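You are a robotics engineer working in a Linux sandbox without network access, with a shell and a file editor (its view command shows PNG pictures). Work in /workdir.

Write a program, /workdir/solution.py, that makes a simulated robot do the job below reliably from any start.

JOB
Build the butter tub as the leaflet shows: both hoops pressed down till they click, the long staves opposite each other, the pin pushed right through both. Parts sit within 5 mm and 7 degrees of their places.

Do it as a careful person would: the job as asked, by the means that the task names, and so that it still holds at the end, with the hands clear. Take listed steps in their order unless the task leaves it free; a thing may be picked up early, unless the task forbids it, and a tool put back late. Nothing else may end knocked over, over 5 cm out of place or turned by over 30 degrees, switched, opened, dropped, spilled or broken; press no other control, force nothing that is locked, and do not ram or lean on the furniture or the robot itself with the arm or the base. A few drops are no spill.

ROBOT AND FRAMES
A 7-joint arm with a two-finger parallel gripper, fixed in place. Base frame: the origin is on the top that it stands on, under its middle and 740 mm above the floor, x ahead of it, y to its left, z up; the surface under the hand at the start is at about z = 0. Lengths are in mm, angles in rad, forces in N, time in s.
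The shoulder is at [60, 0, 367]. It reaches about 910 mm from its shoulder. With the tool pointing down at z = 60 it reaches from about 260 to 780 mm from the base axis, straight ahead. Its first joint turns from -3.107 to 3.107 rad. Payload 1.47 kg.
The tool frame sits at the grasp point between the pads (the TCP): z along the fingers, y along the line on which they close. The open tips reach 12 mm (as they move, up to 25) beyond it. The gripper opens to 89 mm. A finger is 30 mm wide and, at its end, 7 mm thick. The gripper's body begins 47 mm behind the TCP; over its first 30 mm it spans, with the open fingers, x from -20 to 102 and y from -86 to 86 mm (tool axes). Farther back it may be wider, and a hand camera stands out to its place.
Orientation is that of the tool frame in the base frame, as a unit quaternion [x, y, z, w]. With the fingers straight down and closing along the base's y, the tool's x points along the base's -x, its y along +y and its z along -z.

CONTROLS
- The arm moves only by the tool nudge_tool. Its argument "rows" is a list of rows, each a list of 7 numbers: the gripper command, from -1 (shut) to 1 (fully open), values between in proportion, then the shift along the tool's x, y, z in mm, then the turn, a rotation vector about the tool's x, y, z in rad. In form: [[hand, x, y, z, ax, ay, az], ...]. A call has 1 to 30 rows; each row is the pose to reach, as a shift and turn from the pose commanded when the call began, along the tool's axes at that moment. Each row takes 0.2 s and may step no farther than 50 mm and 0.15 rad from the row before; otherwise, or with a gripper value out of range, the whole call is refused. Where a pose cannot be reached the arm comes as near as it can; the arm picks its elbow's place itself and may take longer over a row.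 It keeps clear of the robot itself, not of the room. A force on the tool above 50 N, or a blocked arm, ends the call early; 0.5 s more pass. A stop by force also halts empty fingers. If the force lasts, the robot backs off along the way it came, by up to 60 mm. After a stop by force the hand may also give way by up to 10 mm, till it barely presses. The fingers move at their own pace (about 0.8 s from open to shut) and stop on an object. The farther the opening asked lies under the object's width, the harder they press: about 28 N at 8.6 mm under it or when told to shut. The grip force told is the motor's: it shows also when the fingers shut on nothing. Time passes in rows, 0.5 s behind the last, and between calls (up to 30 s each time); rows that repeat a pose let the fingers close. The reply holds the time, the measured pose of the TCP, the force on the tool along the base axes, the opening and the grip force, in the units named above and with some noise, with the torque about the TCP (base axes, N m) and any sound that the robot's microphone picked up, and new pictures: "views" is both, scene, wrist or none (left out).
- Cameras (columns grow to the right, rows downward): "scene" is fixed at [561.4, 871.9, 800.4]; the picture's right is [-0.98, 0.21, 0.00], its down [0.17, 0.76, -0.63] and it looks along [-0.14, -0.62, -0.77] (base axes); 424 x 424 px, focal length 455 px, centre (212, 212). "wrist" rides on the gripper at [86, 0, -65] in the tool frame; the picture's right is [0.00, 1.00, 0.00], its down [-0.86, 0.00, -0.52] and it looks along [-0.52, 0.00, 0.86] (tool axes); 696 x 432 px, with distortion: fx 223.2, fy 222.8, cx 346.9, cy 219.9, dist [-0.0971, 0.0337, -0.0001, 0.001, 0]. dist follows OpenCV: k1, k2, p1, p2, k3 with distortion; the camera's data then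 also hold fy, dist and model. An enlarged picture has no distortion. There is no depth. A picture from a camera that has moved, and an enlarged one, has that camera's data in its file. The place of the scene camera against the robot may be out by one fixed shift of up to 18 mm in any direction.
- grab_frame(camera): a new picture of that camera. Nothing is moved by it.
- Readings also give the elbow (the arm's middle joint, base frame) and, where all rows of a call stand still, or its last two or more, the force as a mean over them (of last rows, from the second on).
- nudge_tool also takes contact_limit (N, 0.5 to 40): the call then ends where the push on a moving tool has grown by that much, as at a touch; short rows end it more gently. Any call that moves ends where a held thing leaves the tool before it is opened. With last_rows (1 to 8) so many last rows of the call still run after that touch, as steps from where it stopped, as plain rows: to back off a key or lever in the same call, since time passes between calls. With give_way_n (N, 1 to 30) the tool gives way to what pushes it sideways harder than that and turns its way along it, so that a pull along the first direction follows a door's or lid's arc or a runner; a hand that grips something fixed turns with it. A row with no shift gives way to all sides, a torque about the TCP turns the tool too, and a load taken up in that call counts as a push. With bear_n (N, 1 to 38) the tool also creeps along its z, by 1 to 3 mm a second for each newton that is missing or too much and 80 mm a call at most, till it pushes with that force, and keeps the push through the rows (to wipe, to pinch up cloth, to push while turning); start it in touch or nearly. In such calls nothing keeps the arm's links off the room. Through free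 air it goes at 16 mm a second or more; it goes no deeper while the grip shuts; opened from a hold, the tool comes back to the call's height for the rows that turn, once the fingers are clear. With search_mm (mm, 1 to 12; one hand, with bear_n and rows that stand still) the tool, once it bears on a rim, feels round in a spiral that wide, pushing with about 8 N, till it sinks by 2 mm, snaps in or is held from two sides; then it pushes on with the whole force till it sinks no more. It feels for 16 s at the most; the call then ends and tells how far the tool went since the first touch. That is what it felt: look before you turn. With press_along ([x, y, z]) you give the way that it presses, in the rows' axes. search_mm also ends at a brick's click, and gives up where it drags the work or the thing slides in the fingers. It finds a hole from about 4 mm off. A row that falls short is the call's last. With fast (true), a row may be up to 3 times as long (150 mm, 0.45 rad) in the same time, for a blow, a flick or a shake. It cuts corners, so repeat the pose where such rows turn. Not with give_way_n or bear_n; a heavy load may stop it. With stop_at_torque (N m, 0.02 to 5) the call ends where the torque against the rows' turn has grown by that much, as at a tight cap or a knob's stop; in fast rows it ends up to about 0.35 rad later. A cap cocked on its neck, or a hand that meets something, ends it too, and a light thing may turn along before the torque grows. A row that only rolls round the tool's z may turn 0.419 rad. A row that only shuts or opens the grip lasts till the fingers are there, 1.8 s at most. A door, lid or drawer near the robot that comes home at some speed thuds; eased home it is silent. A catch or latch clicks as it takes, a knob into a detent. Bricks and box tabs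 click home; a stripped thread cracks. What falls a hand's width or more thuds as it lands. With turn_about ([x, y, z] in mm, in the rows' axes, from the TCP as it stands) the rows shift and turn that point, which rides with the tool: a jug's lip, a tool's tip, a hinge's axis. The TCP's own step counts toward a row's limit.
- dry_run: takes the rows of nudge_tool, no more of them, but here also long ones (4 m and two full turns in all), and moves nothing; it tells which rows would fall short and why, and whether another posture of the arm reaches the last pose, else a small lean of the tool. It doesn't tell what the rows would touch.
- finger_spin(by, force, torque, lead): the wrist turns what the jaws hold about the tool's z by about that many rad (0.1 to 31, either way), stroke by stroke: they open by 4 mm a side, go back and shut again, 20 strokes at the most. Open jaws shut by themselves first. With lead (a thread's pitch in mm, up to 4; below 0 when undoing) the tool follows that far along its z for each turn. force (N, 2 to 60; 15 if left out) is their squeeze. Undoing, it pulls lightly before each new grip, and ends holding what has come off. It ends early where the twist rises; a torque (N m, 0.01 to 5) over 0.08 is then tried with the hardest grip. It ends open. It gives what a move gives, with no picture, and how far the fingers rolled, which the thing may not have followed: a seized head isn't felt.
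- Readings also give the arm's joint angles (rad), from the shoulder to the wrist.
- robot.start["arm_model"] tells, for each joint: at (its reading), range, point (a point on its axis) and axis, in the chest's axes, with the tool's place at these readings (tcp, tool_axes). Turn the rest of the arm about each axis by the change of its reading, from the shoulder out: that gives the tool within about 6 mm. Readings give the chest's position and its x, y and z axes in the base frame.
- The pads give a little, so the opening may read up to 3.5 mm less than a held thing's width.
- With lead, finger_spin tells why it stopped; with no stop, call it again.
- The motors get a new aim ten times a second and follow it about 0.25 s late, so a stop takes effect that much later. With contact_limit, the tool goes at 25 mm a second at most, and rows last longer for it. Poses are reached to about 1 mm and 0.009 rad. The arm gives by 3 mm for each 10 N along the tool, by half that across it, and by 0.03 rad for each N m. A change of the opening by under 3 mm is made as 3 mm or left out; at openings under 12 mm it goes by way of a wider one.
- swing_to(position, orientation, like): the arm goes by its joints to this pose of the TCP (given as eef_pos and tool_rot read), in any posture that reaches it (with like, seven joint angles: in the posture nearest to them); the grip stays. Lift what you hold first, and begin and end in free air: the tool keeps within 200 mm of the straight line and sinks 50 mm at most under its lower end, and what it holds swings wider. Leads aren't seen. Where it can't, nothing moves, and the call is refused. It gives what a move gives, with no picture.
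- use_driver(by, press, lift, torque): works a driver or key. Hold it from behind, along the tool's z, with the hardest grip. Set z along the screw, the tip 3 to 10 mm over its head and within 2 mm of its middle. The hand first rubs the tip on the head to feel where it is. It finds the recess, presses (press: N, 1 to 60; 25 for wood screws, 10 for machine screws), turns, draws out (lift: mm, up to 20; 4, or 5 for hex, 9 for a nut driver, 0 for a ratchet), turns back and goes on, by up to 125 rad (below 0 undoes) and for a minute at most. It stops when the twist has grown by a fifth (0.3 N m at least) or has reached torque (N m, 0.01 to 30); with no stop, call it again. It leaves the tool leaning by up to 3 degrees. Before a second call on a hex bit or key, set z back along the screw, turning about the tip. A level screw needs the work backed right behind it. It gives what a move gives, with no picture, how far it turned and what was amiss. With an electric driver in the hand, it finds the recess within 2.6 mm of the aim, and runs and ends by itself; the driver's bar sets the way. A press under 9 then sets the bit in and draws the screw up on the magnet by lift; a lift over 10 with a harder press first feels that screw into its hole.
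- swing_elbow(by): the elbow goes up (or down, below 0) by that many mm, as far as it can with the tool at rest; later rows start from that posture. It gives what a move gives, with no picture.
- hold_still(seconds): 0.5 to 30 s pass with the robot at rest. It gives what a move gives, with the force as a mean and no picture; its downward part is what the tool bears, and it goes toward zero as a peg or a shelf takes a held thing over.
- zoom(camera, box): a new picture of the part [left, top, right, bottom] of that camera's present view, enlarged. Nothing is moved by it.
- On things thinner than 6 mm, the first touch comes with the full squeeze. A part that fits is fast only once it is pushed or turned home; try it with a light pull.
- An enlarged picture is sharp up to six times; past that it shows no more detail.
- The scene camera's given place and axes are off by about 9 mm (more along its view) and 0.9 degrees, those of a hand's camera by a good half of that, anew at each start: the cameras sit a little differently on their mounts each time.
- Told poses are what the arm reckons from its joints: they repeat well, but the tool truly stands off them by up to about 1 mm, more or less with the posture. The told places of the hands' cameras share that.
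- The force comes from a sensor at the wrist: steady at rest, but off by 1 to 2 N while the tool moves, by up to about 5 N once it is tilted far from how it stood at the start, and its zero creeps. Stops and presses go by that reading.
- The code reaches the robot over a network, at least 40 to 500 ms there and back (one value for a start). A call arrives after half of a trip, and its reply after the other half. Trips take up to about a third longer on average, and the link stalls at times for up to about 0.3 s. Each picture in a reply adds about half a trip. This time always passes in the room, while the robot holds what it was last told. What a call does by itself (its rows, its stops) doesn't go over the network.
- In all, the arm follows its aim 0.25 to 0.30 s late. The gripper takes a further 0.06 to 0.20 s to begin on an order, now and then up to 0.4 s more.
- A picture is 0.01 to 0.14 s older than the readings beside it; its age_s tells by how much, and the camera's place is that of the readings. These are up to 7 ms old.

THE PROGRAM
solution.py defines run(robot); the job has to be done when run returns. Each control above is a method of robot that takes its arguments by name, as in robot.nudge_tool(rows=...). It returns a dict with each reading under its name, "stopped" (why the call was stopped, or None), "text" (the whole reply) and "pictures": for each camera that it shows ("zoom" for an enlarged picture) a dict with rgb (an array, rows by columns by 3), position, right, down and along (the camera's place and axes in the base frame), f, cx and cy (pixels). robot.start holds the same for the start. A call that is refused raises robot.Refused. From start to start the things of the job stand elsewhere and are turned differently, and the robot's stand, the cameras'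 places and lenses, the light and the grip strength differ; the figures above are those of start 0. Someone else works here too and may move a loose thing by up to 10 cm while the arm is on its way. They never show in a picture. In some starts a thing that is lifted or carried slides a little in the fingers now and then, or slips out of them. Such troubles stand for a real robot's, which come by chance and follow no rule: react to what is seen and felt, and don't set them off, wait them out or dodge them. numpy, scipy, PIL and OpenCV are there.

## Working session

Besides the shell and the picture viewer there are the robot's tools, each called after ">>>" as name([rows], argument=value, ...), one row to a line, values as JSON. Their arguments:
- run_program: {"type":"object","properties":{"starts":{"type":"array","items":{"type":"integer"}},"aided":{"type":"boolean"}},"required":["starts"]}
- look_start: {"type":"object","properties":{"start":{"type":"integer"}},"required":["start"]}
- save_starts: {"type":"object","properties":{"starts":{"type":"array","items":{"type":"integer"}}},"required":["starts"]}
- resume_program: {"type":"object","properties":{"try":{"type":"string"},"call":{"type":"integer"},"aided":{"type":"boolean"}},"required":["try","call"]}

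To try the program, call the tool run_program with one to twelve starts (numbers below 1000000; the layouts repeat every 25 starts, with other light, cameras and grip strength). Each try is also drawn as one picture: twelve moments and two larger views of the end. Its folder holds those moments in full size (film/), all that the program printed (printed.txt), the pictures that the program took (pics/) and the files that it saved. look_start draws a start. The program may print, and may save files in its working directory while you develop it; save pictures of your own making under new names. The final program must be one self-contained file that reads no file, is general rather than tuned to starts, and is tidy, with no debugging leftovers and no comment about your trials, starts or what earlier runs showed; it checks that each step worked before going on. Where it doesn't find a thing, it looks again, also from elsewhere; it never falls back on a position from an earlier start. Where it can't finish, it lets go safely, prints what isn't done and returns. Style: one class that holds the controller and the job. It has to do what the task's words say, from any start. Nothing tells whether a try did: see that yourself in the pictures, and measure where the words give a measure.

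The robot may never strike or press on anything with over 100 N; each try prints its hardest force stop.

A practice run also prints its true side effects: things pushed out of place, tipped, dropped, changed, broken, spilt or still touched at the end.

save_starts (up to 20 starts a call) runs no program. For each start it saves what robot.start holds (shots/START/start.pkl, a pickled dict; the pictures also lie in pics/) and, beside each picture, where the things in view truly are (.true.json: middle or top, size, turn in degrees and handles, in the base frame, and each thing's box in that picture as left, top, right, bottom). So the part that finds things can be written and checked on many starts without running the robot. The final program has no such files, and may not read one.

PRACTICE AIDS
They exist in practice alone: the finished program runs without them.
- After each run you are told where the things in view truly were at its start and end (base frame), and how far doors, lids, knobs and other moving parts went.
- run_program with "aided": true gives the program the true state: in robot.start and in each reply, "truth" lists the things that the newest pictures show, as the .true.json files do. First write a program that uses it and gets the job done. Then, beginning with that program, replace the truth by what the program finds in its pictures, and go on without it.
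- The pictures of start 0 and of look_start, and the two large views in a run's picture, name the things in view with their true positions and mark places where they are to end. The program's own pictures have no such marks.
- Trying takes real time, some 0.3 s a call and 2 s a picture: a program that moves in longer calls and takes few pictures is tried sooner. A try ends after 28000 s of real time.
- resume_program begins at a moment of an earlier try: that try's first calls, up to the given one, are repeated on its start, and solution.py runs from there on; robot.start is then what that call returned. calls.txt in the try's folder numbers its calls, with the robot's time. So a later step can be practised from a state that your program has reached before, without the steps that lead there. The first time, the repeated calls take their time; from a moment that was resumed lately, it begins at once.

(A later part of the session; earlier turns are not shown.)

```bash
cd /workdir; cat dev/src/d_motion.py dev/src/e_eyes.py
```

```text
class TubBuilder:
    def __init__(self, robot):
        self.robot = robot
        self.mishaps = Setback, robot.Refused
        self.hand = 1.0
        self.heard_click = False
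        self.holding = None
        self.held = None
        self.tub = None
        self.surveyed = False
        self.read(robot.start)
        self.back = bearing(self.tool)
        self.frame, self.bottom, self.stand = make_frame(), make_bottom(), make_stand()
        self.wide = make_hoop("wide hoop", 68.5, 72.2, 28, wall=69.6, seat=13.4)
        self.narrow = make_hoop("narrow hoop", 65.0, 68.4, 19, wall=66.2, seat=95.0)
        self.staves = [make_stave(138 if k in (0, 3) else 100) for k in range(8)]
        self.lid, self.pin, self.rest = make_lid(), make_pin(), make_rest()
        self.parts = [self.frame, self.bottom, self.stand, self.wide, self.narrow, self.lid, self.pin, *self.staves, self.rest]
        self.plate = make_plate()
        self.placed, self.clicked, self.overviews = [], [], []
        self.failed_grips, self.failed_reaches = [], []
        self.start_camera(robot.start["pictures"]["wrist"])

    # ------------------------------------------------------------ moving

    def read(self, reply):
        self.reply = reply
        self.tool = shift(*reply["eef_pos"])
        self.tool[:3, :3] = Rotation.from_quat(reply["tool_rot"]).as_matrix()
        self.joints = np.array(reply["joint angles"])
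        self.opening = reply["opening"]
        self.heard_click |= any(line.startswith("heard") and "snap" in line for line in reply["text"].splitlines())
        if self.holding:
            self.holding.pose = self.tool @ self.held

    def send(self, poses, **options):
        """Goes through the poses; tells whether nothing stopped the arm."""
        for first in range(0, len(poses), 24):
            steps = [inv(self.tool) @ pose for pose in poses[first:first + 24]]
            rows = [[self.hand, *map(float, place(step)), *map(float, rotation_vector(step))] for step in steps]
            self.read(self.robot.nudge_tool(rows=rows, **options))
            if self.holding and (self.opening < 2.5 or "left the tool" in self.reply["text"]):
                lost, self.holding = self.holding, None
                lost.lose()
                raise Setback(f"the {lost.name} slipped out")
            if "out of reach" in self.reply["text"] and norm(place(self.tool) - place(poses[first:first + 24][-1])) > 5:
                self.failed_reaches.append((self.wrist(), poses[-1]))
            if self.reply["stopped"]:
                return False
        return True

    def line(self, goal, step=36.0, **options):
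        change = inv(self.tool) @ goal
        travel, spin = place(change), rotation_vector(change)
        count = int(max(1, np.ceil(norm(travel) / step), np.ceil(norm(spin) / 0.12)))
        shares = np.arange(1, count + 1) / count
        return self.send([self.tool @ shift(*travel * s) @ turn(*spin * s) for s in shares], **options)

    def move(self, goal, step=36.0):
        for step in (step, 8):
            self.line(within_reach(goal), step)
            if norm(place(self.tool) - place(goal)) < 6:
                return
            if self.reply["stopped"] and "out of reach" not in self.reply["text"]:
                break
        raise Setback("the arm did not get where it should")

    def settle(self, goal, point=(0, 0, 0)):
        """Moves until the given point of the tool's frame is closely in place."""
        point = np.array(point, float)
        for _ in range(4):
            self.move(goal)
            if norm(apply(self.tool, point) - apply(goal, point)) < 0.6:
                break

    def touch(self, goal, force=4.0, step=5.0):
        """Goes gently toward the goal; tells whether it met something."""
        return not self.line(goal, step, contact_limit=force)

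    def grip(self, width):
        self.hand = float(np.clip(width / 44.4 - 1, -1, 1))
        self.read(self.robot.nudge_tool(rows=[[self.hand, 0, 0, 0, 0, 0, 0]] * 2))

    def across(self, goal, height=0.0):
        """Goes round the robot's base to the goal, short of the leaflet, rolling the way that the last joint allows."""
        start = self.tool
        a0, a1 = (wrap(bearing(pose) - self.back) for pose in (start, goal))
        roll = self.joints[6] + a1 - a0
        spin = roll - wrap(roll - heading(goal) + heading(start))
        tilt = rotation_vector(inv(start) @ turn(z=-spin) @ goal)
        t = np.linspace(0, 1, 400)
        a, r = a0 + t * (a1 - a0), 1 / ((1 - t) / radius(start) + t / radius(goal))
        r = np.minimum(r, max(290, r[0] * np.cos(a0), r[-1] * np.cos(a1)) / np.maximum(np.cos(a), 0.01))
        least = least_radius(bearing(start) - heading(start) + t * (a1 - a0 - spin))
        least = least if self.wrist() else np.maximum(least, 285)
        r = np.maximum(r, least - max(0, least[0] - r[0], least[-1] - r[-1]))
        path = np.c_[SHOULDER[0] + r * np.cos(self.back + a), r * np.sin(self.back + a), (1 - t) * start[2, 3] + t * goal[2, 3]]
        path[:, 2] = np.maximum(path[:, 2], [min(height, self.ceiling(shift(*point))) for point in path])
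        rows = np.maximum(norm(np.diff(path, axis=0), axis=1) / 38, max(abs(spin) + norm(tilt), 0.01) / 0.12 / len(t))
        run = np.r_[0, np.cumsum(rows)]
        stops = np.searchsorted(run, np.linspace(0, run[-1], int(np.ceil(run[-1])) + 1)[1:] - 1e-9)
        poses = [moved_to(turn(z=t[k] * spin) @ start @ turn(*tilt * t[k]), path[k]) for k in stops]
        if not self.send([within_reach(pose) for pose in poses]) and "out of reach" not in self.reply["text"]:
            raise Setback("the arm met something on its way")
        if norm(place(self.tool) - place(goal)) > 6:
            self.move(goal, 8)

    def ceiling(self, pose):
        """How high the tool may go there: the arm has its limits, and branches hang over the table's left end."""
        own = np.interp(radius(pose), *(([500, 545], [340, 240]) if self.wrist() else ([215, 280], [150, 340])))
        return own if self.tub is None else min(own, np.interp((inv(self.tub) @ pose)[0, 3], [-480, -410], [170, 340]))

    def before_leaflet(self, pose):
        """The pose drawn straight to the front, as far as the robot's body allows, out of the leaflet's way."""
        if self.tub is None or pose[2, 3] > 300:
            return pose
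        ahead, aside = (inv(shift(*SHOULDER) @ turn(z=self.back)) @ pose)[:2, 3]
        excess = min((inv(self.tub) @ pose)[1, 3] - 50, ahead - np.sqrt(max(0, 290 ** 2 - aside ** 2)))
        return shift(*-way(self.back) * max(0, excess)) @ pose

    def travel(self, goal, height=260.0):
        """Rises to the height, crosses over in front of the leaflet and comes down at the goal."""
        far = gap(self.tool, goal) > 40
        height = height if far else max(goal[2, 3], self.tool[2, 3])
        if min(height, self.ceiling(self.tool)) > self.tool[2, 3] + 3:
            self.move(at_height(self.tool, min(height, self.ceiling(self.tool))))
        above = at_height(goal, max(min(height, self.ceiling(goal)), goal[2, 3]))
        for end in (self.tool, above):
            if far and gap(self.before_leaflet(end), end) > 15:
                self.across(self.before_leaflet(end), height)
        self.across(above, height)
        if self.tool[2, 3] > goal[2, 3] + 2:
            self.move(goal)

    def rise(self, height):
        self.line(within_reach(at_height(self.tool, max(self.tool[2, 3], min(height, self.ceiling(self.tool))))))

    def withdraw(self, by):
        """Backs off along the fingers, and brings a tool that leans far upright."""
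        self.line(within_reach(self.tool @ shift(z=-by)))
        if lean(self.tool) > 0.4:
            self.move(at_height(straightened(self.tool), min(self.tool[2, 3] + 90, 340)))

    def wrist(self):
        """0 with the wrist as usual; 1 or -1 with it flipped, which suits work near the base, and the
        elbow out to the right or to the left."""
        return int(np.sign(self.joints[4])) if abs(self.joints[4]) > QUARTER else 0

    def strain(self, pose, wrist):
        """How near a pose comes to the arm's limits, to the robot's own body and, with the elbow, to the branches."""
        r, z, off = radius(pose @ shift(z=-247)), pose[2, 3], bearing(pose) - heading(pose)
        if wrist:
            first_joint = bearing(pose) - wrist * np.interp(r, [200, 480], [2.1, 1.1])
            elbow = apply(inv(self.tub), SHOULDER + 270 * way(first_joint))
            reach = max(0, np.interp(z, [30, 100], [215, 140]) - r, 3 * (r - 520)) + 100 * max(0, abs(first_joint) - 2.7)
            reach += 4 + 0.5 * abs(first_joint) + (wrist > 0) * 3 * max(0, 220 - r) + 5 * max(0, -450 - elbow[0])
            reach += 400 * (lean(pose) > 0.9) + 600 * max(0, first_joint - 2.9)
        else:
            elbow_near_pole = -1.5 < bearing(pose) < 0
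            reach = max(0, 2 * ((290 if z < 100 or elbow_near_pole else 250) - r), r - 705, 6 * (r - 790))
        roll = max(0, abs(wrap(off + (np.pi + 0.75) * wrist)) - (2.2 if wrist else 2.4))
        hand = apply(pose, np.array([[100.0, 0, -46], [-50, 0, -60], [0, 45, -30], [0, -45, -30]]))
        reach += 30 * sum(tried == wrist and gap(pose, old) < 50 for tried, old in self.failed_reaches)
        return (reach + 40 * roll + 600 * max(0, roll - 0.5) + 2 * max(0, least_radius(off) - r)
                + np.interp(plate_gap(hand).min(), [-20, 26, 32], [190, 40, 0]))

    def known(self):
        return [part for part in self.parts if part.pose is not None]

    def crowding(self, poses, opening):
        """For each tool pose, how much the hand would be in the table or in a thing."""
        poses, things = np.array(poses), (self.plate, *self.known())
        points = hand_points(opening) @ poses[:, :3, :3].swapaxes(1, 2) + poses[:, None, :3, 3]
        buried = np.any([points[..., 2] < 0, *(part.contains(apply(inv(part.pose), points)) for part in things)], axis=0)
        rims = np.vstack([part.outline() for part in things])
        rims = rims[cKDTree(poses[:, :3, 3]).query(rims)[0] < 90]
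        struck = make_fingers(opening).contains((rims - poses[:, None, :3, 3]) @ poses[:, :3, :3])
        return 6.0 * buried.sum(1) + 100 * np.minimum(struck.sum(1), 3)

    def by_leaflet(self, pose):
        """How far the hand reaches into the room behind the tub where the leaflet may stand."""
        x, y, z = apply(inv(self.tub) @ pose, np.array([[105.0, 0, -46], [0, 80, -46], [0, -80, -46], [0, 0, 20]])).T
        return max(0, np.min([y - 130 - 0.36 * z, 240 - x, x + 400, 3 * (290 - z)], axis=0).max())

    def easiest(self, options):
        """Of (cost, tool poses, plan) options, the one that is easiest on the arm: (effort, wrist, plan)."""
        now = self.wrist()
        return min(((cost + sum(self.strain(pose, wrist) for pose in poses) + 12 * abs(wrist - now), wrist, plan)
                    for cost, poses, plan in options for wrist in (0, 1, -1)), key=lambda choice: choice[0])

    def choose(self, options):
        """Gives the easiest plan and, the hand being empty, sets the wrist for it."""
        effort, wrist, plan = self.easiest(options)
        self.note('choose', effort, wrist)
        if wrist * self.wrist() < 0:
            self.set_wrist(0)
        if wrist != self.wrist() or not wrist and (abs(self.joints[4]) > 0.8 or abs(self.joints[2]) > 1.6):
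            self.set_wrist(wrist)
        return plan

    def set_wrist(self, wrist):
        """Swings the arm into the posture, high over the table's back with the tool leant outward."""
        angle = self.back if self.tub is None else self.back - max(0, -200 - apply(inv(self.tub), SHOULDER)[0]) / 350
        angle = float(wrap(angle))
        upright = polar(angle, 500, 420, -QUARTER)
        pose = upright @ turn(x=0.7)
        self.travel(pose, 270)
        like = [angle, -0.33, 0, 2.45, 0, 0.3, 1.57]
        if wrist:
            like = [angle - 1.5 * wrist, 0.22, 1.75 * wrist, 1.88, 2.6 * wrist, -0.63, 0.5 * wrist - 1.57]
        orientation = Rotation.from_matrix(pose[:3, :3]).as_quat().tolist()
        try:
            self.read(self.robot.swing_to(position=place(pose).tolist(), orientation=orientation, like=like))
        except self.robot.Refused:
            self.note('swing refused', self.joints)
            if wrist != self.wrist():
                raise
        self.move(polar(angle, 380, 340, -QUARTER))

    def load(self):
        self.read(self.robot.hold_still(seconds=0.5))
        return np.r_[self.reply["wrist_force"], self.reply["moment"]]

    def press(self, roll_axis=np.zeros(3)):
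        """Presses down ever harder, giving way sideways and about the axis; tells whether it clicked."""
        idle, load, start = self.load(), np.zeros(6), self.tool
        slant = UP + 0.3 * way(bearing(self.tool))
        sunk = 0.0
        while not self.heard_click and load[2] < 37 and sunk < 26:
            sink = 1.5 if load[2] < 3 else 1.8
            sunk += sink
            drift = 0.3 * load[:3] * (1, 1, 0) - sink * (slant if load[2] > 1.5 else UP)
            roll = 0.03 * roll_axis * (load[3:] @ roll_axis - 0.006 * load[2])
            if not self.line(moved_to(turn(*roll) @ self.tool, place(self.tool) + drift)):
                break
            load = self.load() - idle
            self.note('press', self.tool[2, 3], load.round(2))
        self.line(shift(*(slant * max(load[2], 0) / 2.6 + 3 * UP)) @ self.tool, step=5)
        self.move(raised(start, 45))
        return self.heard_click


    # ------------------------------------------------------------ seeing

    def start_camera(self, picture):
        self.lens = picture
        told = np.eye(4)
        told[:3] = np.c_[picture["right"], picture["down"], picture["along"], picture["position"]]
        self.camera = inv(self.tool) @ told
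        self.mount = inv(moved_to(told, place(self.tool))) @ told

    def look(self, thing=None, margin=15.0):
        """A picture from the hand: all that it sees, or the thing with a margin round it."""
        size = np.array(self.lens["rgb"].shape[1::-1])
        box = np.r_[0, 0, size]
        if thing:
            points = apply(inv(self.tool @ self.camera) @ thing.pose, thing.edges[:, :3])
            depth = np.maximum(points[:, 2:], 20)
            square = np.minimum(((points[:, :2] / depth) ** 2).sum(1, keepdims=True), 3)
            bent = points[:, :2] * (1 + self.lens["dist"][0] * square + self.lens["dist"][1] * square ** 2)
            low, high = ((bent + m) * self.lens["f"] / depth + (self.lens["cx"], self.lens["cy"]) for m in (-margin, margin))
            box = np.r_[np.clip(low.min(0), 0, size - 60), np.clip(high.max(0), 60, size)]
        reply = self.robot.zoom(camera="wrist", box=box.astype(float).tolist())
        view = View(reply["pictures"]["zoom"], self.tool, self.mount)
        view.obstacles = [(make_hand(self.opening), self.tool)]
        view.obstacles += [(part, part.pose) for part in (self.plate, *self.known())]
        self.note('look', view, reply, thing)
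        return view

    def survey(self):
        """Finds the frame with the tub's bottom, checks the camera on it, and takes left and right from the stand."""
        self.frame.pose = self.bottom.pose = np.eye(4)
        base = assembly(self.frame, self.bottom)
        self.frame.pose = self.bottom.pose = self.tub = None
        self.move(at_height(self.tool, 320))
        for swing in (0, -0.9, 0.9, -1.7, 1.7):
            self.across(polar(self.back + swing, 350, 320))
            self.overviews = [self.look()]
            base.pose, merit = search(self.overviews[0], base, place(self.tool), 450)
            self.note('frame merit', merit)
            if merit > 0.2:
                break
        else:
            raise DeadEnd("the tub's bottom is nowhere to be seen")
        self.back, r = bearing(base.pose), max(radius(base.pose), 300)
        self.set_wrist(0)
        views = []
        for swing, z, roll in ((-0.7, 320, 0), (-0.2, 250, -1.9), (0, 190, -0.8), (0, 190, 0.8), (0.2, 250, 1.9), (0.7, 320, 0)):
            self.travel(polar(self.back + swing, r + 80 * abs(swing), z, roll), z)
            views.append(self.look(base, 20))
            if z > 300:
                self.overviews.append(self.look())
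        correction, pose = calibrate(views, base)
        self.note('mount', place(correction), rotation_vector(correction) * 1000)
        self.mount, self.camera = self.mount @ correction, self.camera @ correction
        for view in views + self.overviews:
            view.pose = view.pose @ correction
        self.frame.pose = pose
        self.bottom.pose, _ = refine(views, self.bottom, pose, (1, 1, 0, 0, 0, 0))
        self.stand.pose = np.eye(4)
        for stave, slot in zip(self.staves, SLOTS):
            stave.pose = slot @ shift(1, 0, 8)
        stocked = self.stocked_stand()
        for swing in (0, 0.7, -0.7, 1.3, -1.3, None):
            guess, merit = best(search(view, stocked, place(view.pose), 450) for view in self.overviews[-3:])
            self.note('guess stand', merit)
            if merit > 0.22 or swing is None:
                break
            self.travel(polar(self.back + swing, 330, 320, -QUARTER), 320)
            self.overviews.append(self.look())
        if guess is None:
            raise DeadEnd("the stave stand is nowhere to be seen")
        self.take_sides(guess)
        self.find_stand(guess)
        self.take_sides(self.stand.pose)
        self.surveyed = True
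        for thing in (self.lid, self.pin, self.rest, self.narrow, self.wide):
            self.find(thing)

    def take_sides(self, stand):
        """Turns the tub's frame so that the stand is on its left."""
        self.tub = min((self.bottom.pose @ turn(z=k * QUARTER) for k in range(4)), key=lambda tub: (inv(tub) @ stand)[0, 3])
        self.back = heading(self.tub) + QUARTER

    def stocked_stand(self):
        """The stand, taken as one thing with the staves that are in its slots."""
        return assembly(self.stand, *(stave for stave in self.staves if stave.pose is not None
                                      and norm((inv(self.stand.pose) @ stave.pose)[:3, 3] / (150, 75, 15), np.inf) < 1))

    def find_stand(self, guess):
        stocked = self.stocked_stand()
        stocked.pose, stocked.last_seen = None, guess
        self.find(stocked)
        stocked.put(stocked.pose)

    def look_over(self, spot, height):
        """Takes the empty hand to where it sees the spot well."""
        poses = [polar(bearing(spot), r, height, roll) for r in range(260, 660, 20) for roll in (-QUARTER, QUARTER)]
        pose = self.choose([(0.15 * gap(pose, spot) + abs(wrap(heading(pose) - heading(self.tool))) + 3 * self.by_leaflet(pose),
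                             [pose], pose) for pose in poses])
        self.travel(at_height(pose, min(height, self.ceiling(pose))))

    def find(self, thing):
        """Looks for a thing where it was last seen, then all over the table."""
        if thing.pose is not None:
            if self.still_there(thing):
                return
            thing.lose()
        last = thing.last_seen
        if last is None:
            last, merit = best(search(view, thing, place(view.pose), 450) for view in self.overviews)
            self.note('guess', thing.name, merit)
            last = last if merit > 0.15 else None
        spots = [self.tub @ shift(x, y) for x in (-520, -260, 0, 220, 440) for y in (-150, 90)]
        spots.sort(key=lambda spot: -min(gap(spot, view.pose) for view in self.overviews) if last is None else gap(spot, last))
        find_at = self.find_resting if thing.last_seen is None or thing.members else self.find_fallen
        for spot in spots if last is None else [last, *spots]:
            thing.pose = find_at(thing, spot)
            if thing.pose is not None:
                return
        raise DeadEnd(f"the {thing.name} is nowhere to be seen")

    def still_there(self, thing):
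        if gap(self.tool, thing.pose) > 90:
            self.look_over(thing.pose, 200 + thing.pose[2, 3] / 2)
        pose, share = slide_fit([self.look(thing)], thing, thing.pose, 3)
        self.note('still', thing, pose, share)
        if share > 0.55:
            thing.pose = pose
        return share > 0.55

    def look_around(self, thing, margin, height):
        """Three pictures of the thing. The hand rolls between them, which takes its camera to different sides."""
        options = []
        for r in range(240, 680, 20):
            for roll in np.arange(12) * np.pi / 6:
                poses = [polar(bearing(thing.pose), r, height, roll + more) for more in (-1, 0, 1)]
                poses.sort(key=lambda pose: abs(wrap(heading(pose) - heading(self.tool))))
                off = gap(poses[0], thing.pose)
                cost = max(0.1 * off, 0.6 * off - 30) + abs(wrap(heading(poses[0]) - heading(self.tool)))
                options.append((cost + 3 * max(map(self.by_leaflet, poses)), poses, poses))
        views = []
        for pose in self.choose(options):
            self.travel(at_height(pose, min(height, self.ceiling(pose))))
            views.append(self.look(thing, margin))
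        return views

    def find_resting(self, thing, spot):
        """The pose of a thing that stands as it was laid out, weighed against what it could be mistaken for."""
        height = 270 if thing.members else 200
        self.look_over(spot, height)
        self.overviews = [*self.overviews[-8:], self.look()]
        pose, merit = search(self.overviews[-1], thing, place(spot), 280)
        self.note('search', thing.name, merit)
        if merit < 0.17:
            return None
        twin = copy(thing)
        twin.pose = pose
        views = self.look_around(twin, 25, height)
        eye, rivals = place(views[0].pose), [pose @ turn(z=np.pi)] * bool(thing.members)
        for rest in thing.rests:
            point = eye + (place(pose) - eye) * (rest[2, 3] - eye[2]) / (pose[2, 3] - eye[2])
            rivals.append(moved_to(level(pose) @ rest, point))
        fits = [slide_fit(views, thing, rival, 4) for rival in rivals]
        pose, share = best(fits)
        self.note('confirm', thing.name, [round(float(f[1]), 2) for f in fits])
        if thing is self.wide or thing is self.narrow:
            if slide_fit(views, self.narrow if thing is self.wide else self.wide, pose, 4)[1] > share:
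                return None
        return pose if share > 0.5 else None

    def find_fallen(self, thing, spot):
        """The pose of a thing that may lie any way, and on other things."""
        pose, share = hunt(self.look_around(make_patch(at_height(spot, 20), 140), 10, 270), thing, place(spot), 250)
        self.note('hunt', thing.name, share)
        if share < 0.33:
            return None
        middle = pose @ shift(*(thing.low + thing.high) / 2)
        views = self.look_around(make_patch(middle, 0.6 * (thing.high - thing.low).max()), 5, 200 + middle[2, 3] / 2)
        pose, share = hunt(views, thing, place(middle), 100, [pose])
        self.note('closer', thing.name, share)
        if share < 0.45:
            return None
        if thing is self.pin:
            pose = level(pose) @ turn(y=-np.arcsin(pose[2, 0]))
        for rest in thing.rests:
            if norm(pose[2, :3] - rest[2, :3]) < 0.035 and abs(pose[2, 3] - rest[2, 3]) < 2.5:
                pose, _ = slide_fit(views, thing, at_height(level(pose), 0) @ shift(z=rest[2, 3]) @ moved_to(rest, np.zeros(3)), 1.5)
        self.note('fallen', thing, pose, share)
        return pose

    def review(self, group):
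        """Sees how the staves of a group stand after a mishap; tells whether the group is there at all."""
        views = self.look_around(group, 20, 250)
        if slide_fit(views, group, group.pose, 2)[1] < 0.3:
            return False
        for stave in group.members[1:]:
            pose, share = locate(views, stave, stave.pose, (2, 2, 1.5, 0.12, 0.12, 0.06))
            self.note('review', stave, pose, share)
            if share > 0.42:
                stave.pose = pose
            else:
                stave.lose()
        return True

    def track(self, thing):
        """Looks again at a thing that the hand is nearing."""
        view, spread, stocked = self.look(thing), 5, self.stocked_stand()
        if thing in stocked.members:
            pose, share = slide_fit([view], stocked, stocked.pose, 4)
            self.note('stand share', share)
            stocked.put(pose if share > 0.45 else stocked.pose)
            view.obstacles[2:], spread = [(part, part.pose) for part in self.known()], 1.5
        pose, share = slide_fit([view], thing, thing.pose, spread)
        self.note('track', thing, pose, share)
        if share < 0.45:
            raise Setback(f"the {thing.name} is no longer where it was")
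        thing.pose = pose

    def see_hold(self):
        """Sees how the held thing lies between the pads; tells whether it could be made out."""
        thing, pivot = self.holding, inv(self.held)
        view = self.look(thing, 25)
        steady = refine([view], thing, thing.pose, (0.5, 0.5, 0.5, 0.005, 0.008, 0.005), pivot)
        shifted = locate([view], thing, thing.pose, (thing.play, 0.5, 8, 0.01, 0.1, 0.01), pivot)
        if max(steady[1], shifted[1]) < 0.45:
            shifted = locate([view], thing, thing.pose, (8, 2, 8, 0.15, 0.3, 0.05), pivot)
        slid = shifted[1] > steady[1] + (0.12 if thing is self.pin else 0.06)
        pose, share = shifted if slid else steady
        self.note('hold', thing, pose, share, steady[1], shifted[1])
        if share > 0.4 and (slid or thing is not self.pin):
            thing.pose, self.held = pose, inv(self.tool) @ pose
        self.slid |= slid
        return share > 0.4

    def check_hold(self):
        if not self.see_hold():
            raise Setback(f"the {self.holding.name} does not lie in the hand as it should")

    def sight_tub(self):
        """How far the tub is off its known place as the arm now stands: the arm's errors vary with its posture."""
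        tub = assembly(self.bottom, self.frame, *self.placed, *self.seated().values())
        pose, share = refine([self.look(tub, 5)], tub, tub.pose, (1, 1, 0, 0, 0, 0))
        self.note('tub', (inv(self.tub) @ pose)[:2, 3], share)
        return pose @ inv(tub.pose) if share > 0.4 else np.eye(4)

    def inspect(self, thing, spread=(2, 2, 1, 0.01, 0.01, 0.02)):
        """Checks that a thing just let go is where it was put."""
        pose, share = locate([self.look(thing)], thing, thing.pose, spread)
        self.note('inspect', thing, pose, share)
        if share < 0.45 or norm(place(pose) - place(thing.pose)) > 6:
            raise Setback(f"the {thing.name} did not stay where it was put")
        thing.pose = pose

    def seated(self):
        """The staves that stand in their places in the tub, by the place's number."""
        staves = {}
        for k, (length, seat) in enumerate(SEATS if self.surveyed else ()):
            ends = np.array([0 * UP, length * UP])
            for stave in self.known():
                if stave in self.staves and stave.height == length and stave is not self.holding:
                    if (abs(apply(inv(self.tub @ seat) @ stave.pose, ends) - ends) < (3, 4.5, 4)).all() and (self.tub @ seat)[:3, 0] @ stave.pose[:3, 0] > 0.9:
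                        staves[k] = stave
        return staves

    def free_spot(self, thing):
        """Bare table within easy reach, its x square to the arm, with room beside it for a hand that leans."""
        others = np.vstack([np.vstack([part.outline(), place(part.pose)]) for part in (self.plate, *self.known()) if part is not thing])
        low, tall = cKDTree(others[:, :2]), cKDTree(others[others[:, 2] > 45, :2])
        length, width = (95, 20) if thing is self.pin else (60, 45) if thing in self.staves else (60, 60)
        ground = rectangle(length, width, 0, 15)[:, :3]
        lane = stroke((-100, 0, 0), (300, 0, 0), 30)[:, :3]

        def cost(spot):
            x, y = (inv(self.tub) @ spot)[:2, 3]
            crowding = 2 * max(0, 30 - low.query(apply(spot, ground)[:, :2])[0].min())
            crowding += max(0, 100 - tall.query(apply(spot, lane)[:, :2])[0].min()) + max(0, min(y - 50, 340 - x))
            return 3 * crowding + max(0, 350 - radius(spot), radius(spot) - 470) + 0.03 * np.hypot(x - 250, y)
        spots = [self.tub @ shift(x, y) for x in range(-460, 481, 20) for y in range(-260, 181, 20)]
        spot = min((shift(*place(spot)) @ turn(z=bearing(spot) - QUARTER) for spot in spots), key=cost)
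        self.note('spot', (inv(self.tub) @ spot)[:2, 3], cost(spot), radius(spot))
        return spot
```

```bash
cd /workdir; sed -n 1,270p dev/src/f_job.py
```

```text
    # ------------------------------------------------------------ handling

    def take(self, thing, grasp, opening, width=None):
        """Grips the thing at a tool pose given in its own frame, looking at it on the way down."""
        def target(back):
            tips = np.array([[x, y * (opening / 2 + 7), 25] for x in (15, -15) for y in (1, -1)])
            leant = within_reach(thing.pose @ grasp)
            sunk = min(1, apply(thing.pose @ grasp, tips)[:, 2].min()) - apply(leant, tips)[:, 2].min()
            return raised(leant, max(0, sunk)) @ shift(z=-back)
        clear = 33 - thing.outline(inv(grasp))[:, 2].min()
        self.grip(opening)
        self.travel(target(clear + 55))
        self.track(thing)
        self.move(target(clear))
        self.track(thing)
        self.settle(target(clear))
        self.failed_grips.append(target(0))
        self.touch(target(0), step=8)
        if norm(place(self.tool) - place(target(0))) > 3:
            raise Setback(f"the fingers did not get down to the {thing.name}")
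        self.grip(0)
        if self.opening < 4 or width and abs(self.opening - width) > 2:
            raise Setback(f"the fingers did not close on the {thing.name}")
        self.failed_grips.pop()
        # The pads square the thing up; only its place and pitch between them are its own.
        change = inv(self.tool) @ thing.pose @ grasp
        self.held = shift(change[0, 3], 0, change[2, 3]) @ turn(y=rotation_vector(change)[1]) @ inv(grasp)
        self.holding, self.slid, thing.last_seen = thing, False, None

    def failures(self, pose):
        """How often a grip has failed at about this pose of the tool."""
        return sum(norm(place(pose) - place(old)) < 14 and pose[:3, 2] @ old[:3, 2] > 0.8 for old in self.failed_grips)

    def roomy(self, options, opening):
        """The options, made dearer where the first pose leans, takes the hand near other things or has failed before."""
        poses = [poses[0] for _, poses, _ in options]
        return [(cost + crowding + 0.5 * self.by_leaflet(pose) + 100 * lean(pose) ** 2 + 100 * self.failures(pose), *rest)
                for (cost, *rest), pose, crowding in zip(options, poses, self.crowding(poses, opening))]

    def aim(self, goal):
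        """The tool pose that puts the held thing at the goal."""
        return goal @ inv(self.held)

    def lift(self, by):
        self.move(raised(self.tool, 26), step=8)
        out = way(bearing(self.holding.pose))
        clear = next(d for d in range(0, 400, 5) if plate_gap(self.holding.outline() * (1, 1, 0) + d * out).min() > 12)
        if clear:
            self.move(shift(*clear * out) @ self.tool, step=15)
        self.move(raised(self.tool, by - 26))
        self.check_hold()

    def carry(self, tool, height):
        """Takes the held thing over to this pose of the tool, with its underside at the height on the way."""
        self.travel(tool, height + self.tool[2, 3] - self.holding.outline()[:, 2].min())
        self.check_hold()

    def lower(self, goal, force=4.0, beyond=3.0):
        """Sets the held thing down; gives how far above the goal it came to rest."""
        self.touch(self.aim(raised(goal, -beyond)), force)
        return self.holding.pose[2, 3] - goal[2, 3]

    def seat(self, goal, allowance, beyond=3.0):
        """Lowers the held thing into its place. If it seems to stop short, it may only have slid in the fingers."""
        if self.lower(goal, 4, beyond) > allowance:
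            self.note('first', self.holding.name, self.holding.pose[2, 3] - goal[2, 3])
            self.check_hold()
            if self.lower(goal, 5, beyond) > allowance:
                self.move(self.aim(raised(goal, 45)), step=10)
                raise Setback(f"the {self.holding.name} caught on the way down")

    def release(self, goal, margin=10.0, rise=70.0):
        thing, self.holding = self.holding, None
        thing.pose = goal
        self.grip(self.opening + margin)
        self.withdraw(rise)

    def put_down(self, goal):
        """Carries the held thing to a free place, turns it there as the goal asks and lets it go."""
        thing = self.holding
        size = norm(thing.outline(self.held), axis=1).max()
        self.travel(at_height(straightened(self.aim(goal)), size + 30), 185 + self.tool[2, 3] - thing.outline()[:, 2].min())
        self.move(self.aim(raised(goal, 45)))
        self.move(self.aim(raised(goal, 12 if self.see_hold() else 40)))
        self.lower(goal, 2.5, 25)
        self.release(goal, 14)

    def set_aside(self):
        """Puts the held thing on the table, about the way up that it hangs."""
        thing = self.holding
        self.move(raised(self.tool, 12), step=6)
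        self.move(raised(straightened(self.tool), 40))
        self.see_hold()
        hanging = max(thing.attitudes, key=lambda attitude: attitude[2, :3] @ thing.pose[2, :3])
        if hanging[2, :3] @ thing.pose[2, :3] < 0.85:
            hanging = turn(z=-heading(self.tool)) @ thing.pose
        spot = self.free_spot(thing)
        goals = [spot @ turn(z=a) @ thing.on_table(hanging) for a in (0, np.pi)]
        self.put_down(min(goals, key=lambda goal: self.strain(self.aim(goal), self.wrist())))

    def drag(self, thing, start, pull):
        """Slides a thing over the table under the shut fingertips, which meet it at this pose of the tool."""
        self.grip(0)
        self.travel(within_reach(start) @ shift(z=-60))
        self.track(thing)
        self.touch(within_reach(start) @ shift(z=6), 3)
        if norm(place(self.tool) - place(start)) > 12:
            raise Setback(f"the fingertips did not get down to the {thing.name}")
        self.line(shift(*pull) @ self.tool, 6, bear_n=7, press_along=(-self.tool[2, :3]).tolist())
        self.note('drag', pull, self.reply['wrist_force'])
        self.withdraw(60)
        thing.pose = shift(*pull) @ thing.pose

    def drag_clear(self, thing, trouble):
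        """Drags a hemmed-in thing into the open, if that is less trouble than a grip; tells whether it did."""
        points, others = thing.outline(), [part for part in self.known() if part is not thing]
        middle = shift(*points.mean(0))
        trouble += 150 * sum(gap(old, middle) < 80 for old in self.failed_grips)
        if trouble < 150 or points[:, 2].min() > 4 or points[:, 2].max() > 60:
            return False
        rims = cKDTree(np.vstack([part.outline() for part in others])[:, :2])

        def hindrance(pull):
            path = points + np.linspace(0.1, 1, 10)[:, None, None] * pull
            rubbed = sum(part.contains(apply(inv(part.pose), path + UP)).sum() for part in others)
            room = min(rims.query(path[-1, :, :2])[0].min(), plate_gap(path[-1]).min() - 30)
            y = apply(inv(self.tub), path[-1])[:, 1]
            return rubbed + 4 * max(0, 25 - room) + max(0, y.max() - 150, -320 - y.min()) + norm(pull) / 10
        pulls = sorted((length * way(a) for length in (30, 60, 100, 150) for a in np.arange(24) * np.pi / 12), key=hindrance)
        top = at_height(middle, points[norm(points - place(middle), axis=1) < 35, 2].max())
        starts = [top @ turn(z=roll) @ DOWN @ turn(*tilt) @ shift(z=-24.5) for roll in np.arange(8) * np.pi / 4
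                  for tilt in ((0, 0), (0.35, 0), (-0.35, 0))]
        options = []
        for pull in pulls[:3]:
            ends = [raised(shift(*pull) @ start, 8) for start in starts]
            options += [(hindrance(pull) + crowding + DICE.uniform(0, 10), [start, end], (start, pull))
                        for start, end, crowding in zip(starts, ends, self.crowding(ends, 0))]
        options = self.roomy(options, 0)
        if self.easiest(options)[0] > trouble:
            return False
        self.drag(thing, *self.choose(options))
        self.failed_grips.clear()
        thing.lose()
        self.find(thing)
        return True

    # ------------------------------------------------------------ hoops

    def set_hoop(self, hoop):
        self.find(hoop)
        options = []
        for a in np.radians(np.arange(0, 360, 30)):
            for roll in (QUARTER, -QUARTER):
                grasp = shift(hoop.wall, 0, hoop.height + (9 if hoop is self.wide else 15)) @ turn(z=roll) @ DOWN
                pose = hoop.pose @ turn(z=heading(self.tub) + a - heading(hoop.pose))
                for b in (0, -0.8, 0.8):
                    goal = self.tub @ turn(z=QUARTER + b) @ shift(z=hoop.seat)
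                    cost = 10 * abs(wrap(a - 1)) + 5 * abs(b) + 30 * max(0, -(inv(self.tub) @ goal @ grasp)[0, 0])
                    options.append((cost, [pose @ grasp, goal @ grasp], (pose, grasp, goal)))
        hoop.pose, grasp, goal = self.choose(self.roomy(options, 36))
        self.take(hoop, grasp, 36, 6.1)
        self.held = inv(grasp)
        self.lift(90)
        top = 30 if hoop is self.wide else 154
        self.carry(self.aim(at_height(goal, top + 35)), 200)
        goal = self.sight_tub() @ goal
        self.settle(self.aim(at_height(goal, top + 6)), place(self.held))
        self.heard_click = False
        self.seat(goal, *((3, 1) if hoop is self.wide else (15, -9)))
        self.release(goal, 8)
        self.inspect(hoop, (2, 2, 1, 0.01, 0.01, 0))
        self.placed.append(hoop)

    def click_wide(self):
        """The pin, laid across the hoop, brings the fingertips' push to both its sides."""
        across = shift(15, 0, self.wide.seat + self.wide.height + 4)
        goal = self.fetch_pin(-15, [self.tub @ turn(z=a) @ across for a in (0.5, -0.5, 1.2)])
        self.carry(self.aim(raised(goal, 35)), 117)
        self.lay_pin(goal)
        self.grip(0)
        middle = self.pin.pose @ shift((inv(self.pin.pose) @ self.tub)[0, 3])
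        self.settle(moved_to(straightened(self.tool), place(middle) + 31.5 * UP))
        if not self.press():
            raise Setback("the wide hoop did not click")
        self.pin.pose, self.wide.pose = raised(self.pin.pose, -1.4), at_height(self.wide.pose, 12)
        self.clicked.append(self.wide)

    def click_narrow(self):
        """One finger presses on the near rim, the other on the pin, whose head lies on the far rim."""
        across = shift(0.8, 0, 121.3) @ turn(y=-0.021)
        goal = self.fetch_pin(0, [self.tub @ turn(z=a * QUARTER) @ across for a in (1, 0.5, 1.5, -0.5)])
        self.carry(self.aim(raised(goal, 65)), 178)
        goal = self.sight_tub() @ goal
        bar = goal @ inv(across)
        self.lay_pin(goal)
        self.note('pin on narrow', (inv(bar) @ self.pin.pose)[:3, 3])
        if not -1.7 < (inv(bar) @ self.pin.pose)[0, 3] < 3.5:
            raise Setback("the pin does not lie well across the hoop")
        options = []
        for side in (1, -1):
            finger = bar @ turn(z=0.366 * side) @ shift(-69.1, 0, 114.4) @ turn(z=-0.106 * side)
            for roll in (QUARTER, -QUARTER):
                pose = finger @ turn(y=-np.radians(7.3)) @ shift(47.9, 0, 12) @ turn(z=roll) @ DOWN
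                options.append((0, [pose], (pose, -finger[:3, 1])))
        pose, axis = self.choose(options)
        self.travel(raised(pose, 55), 200)
        self.grip(89)
        self.move(raised(pose, 12))
        self.settle(raised(pose, 4), (0, 0, 12))
        if not self.press(axis):
            raise Setback("the narrow hoop did not click")
        self.narrow.pose = at_height(self.narrow.pose, 93.5)
        self.clicked.append(self.narrow)

    # ------------------------------------------------------------ staves

    def top_grasps(self, stave):
        point = shift(0, 0, 94) if stave.height == 100 else shift(-1.5, 0, 125)
        return [point @ turn(z=roll) @ DOWN for roll in (QUARTER, -QUARTER)]

    def is_ready(self, stave):
        """Whether the stave stands so that it can be taken by its top."""
        return stave.pose[2, 2] > 0.85 and self.crowding([stave.pose @ grasp for grasp in self.top_grasps(stave)], 27).min() < 20

    def fill_ring(self):
        """Sets the next stave. One that has fallen is stood up first, as soon as there is room to take it."""
        seated = self.seated()
        spare = [stave for stave in self.staves if stave not in seated.values()]
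        ready = [stave for stave in spare if self.is_ready(stave)]
        seats = [(length, seat) for k, (length, seat) in enumerate(SEATS)
                 if k not in seated and any(stave.height == length for stave in ready)]
        for stave in spare:
            if stave not in ready:
                on_tub = gap(stave.pose @ shift(z=stave.height / 2), self.tub) < 130
                if on_tub or not seats or min(grasp[0] for grasp in self.side_grasps(stave)) < 45:
                    return self.stand_up(stave)
        # The staves are shared out so that each can go from its slot to its seat in one posture of the arm.
        # One that cannot is left till last, and goes by way of the table.
        staves = [stave for stave in ready if stave.height == seats[0][0]]
        goals = [self.tub @ seat for length, seat in seats if length == seats[0][0]][:len(staves)]
        efforts = np.array([[self.easiest(self.stave_options(stave, goal))[0] for stave in staves] for goal in goals])
        first = linear_sum_assignment(np.minimum(efforts, 160 - 2 * np.arange(len(goals))[:, None]))[1][0]
        if efforts[0, first] > 160 and staves[first] in self.stocked_stand().members:
            return self.stand_up(staves[first])
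        self.set_stave(staves[first], goals[0])

    def side_grasps(self, stave):
        """Ways to take a stave from its side: (cost, grasp, opening, the stave's attitude with that side up)."""
        grasps = []
        for around in np.arange(12) * np.pi / 6:
            lying = stave.on_table(turn(y=-QUARTER) @ turn(z=around))
            if (stave.pose @ inv(lying))[2, 2] > 0 or abs(stave.pose[2, 2]) > 0.7:
                end, side, top = stave.outline(lying).max(0)
                opening, options = 2 * side + 14, []
                for along in (25, 55, stave.height - 25):
                    for pitch in (0, -0.3, 0.3, -0.7, 0.7, -1.2, 1.2):
                        tips = shift(end - along, 0, max(0, top - 25) + 15 * abs(np.sin(pitch)))
                        for roll in (0, np.pi):
                            grasp = inv(lying) @ tips @ turn(y=pitch) @ shift(z=22) @ turn(z=roll) @ DOWN
                            cost = 60 * abs(np.sin(2 * around)) + 30 * abs(np.sin(around)) + 0.2 * abs(along - 55)
                            options.append((cost, [stave.pose @ grasp], grasp))
                grasps += [(cost, grasp, opening, lying) for cost, _, grasp in self.roomy(options, opening)]
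        return grasps

    def stand_up(self, stave):
        """Stands a stave on bare table or, where the hand cannot take it for that, lays it there first."""
        self.find(stave)
        grasps = sorted(self.side_grasps(stave), key=lambda grasp: grasp[0])[:60]
        if self.drag_clear(stave, grasps[0][0]):
            return
```

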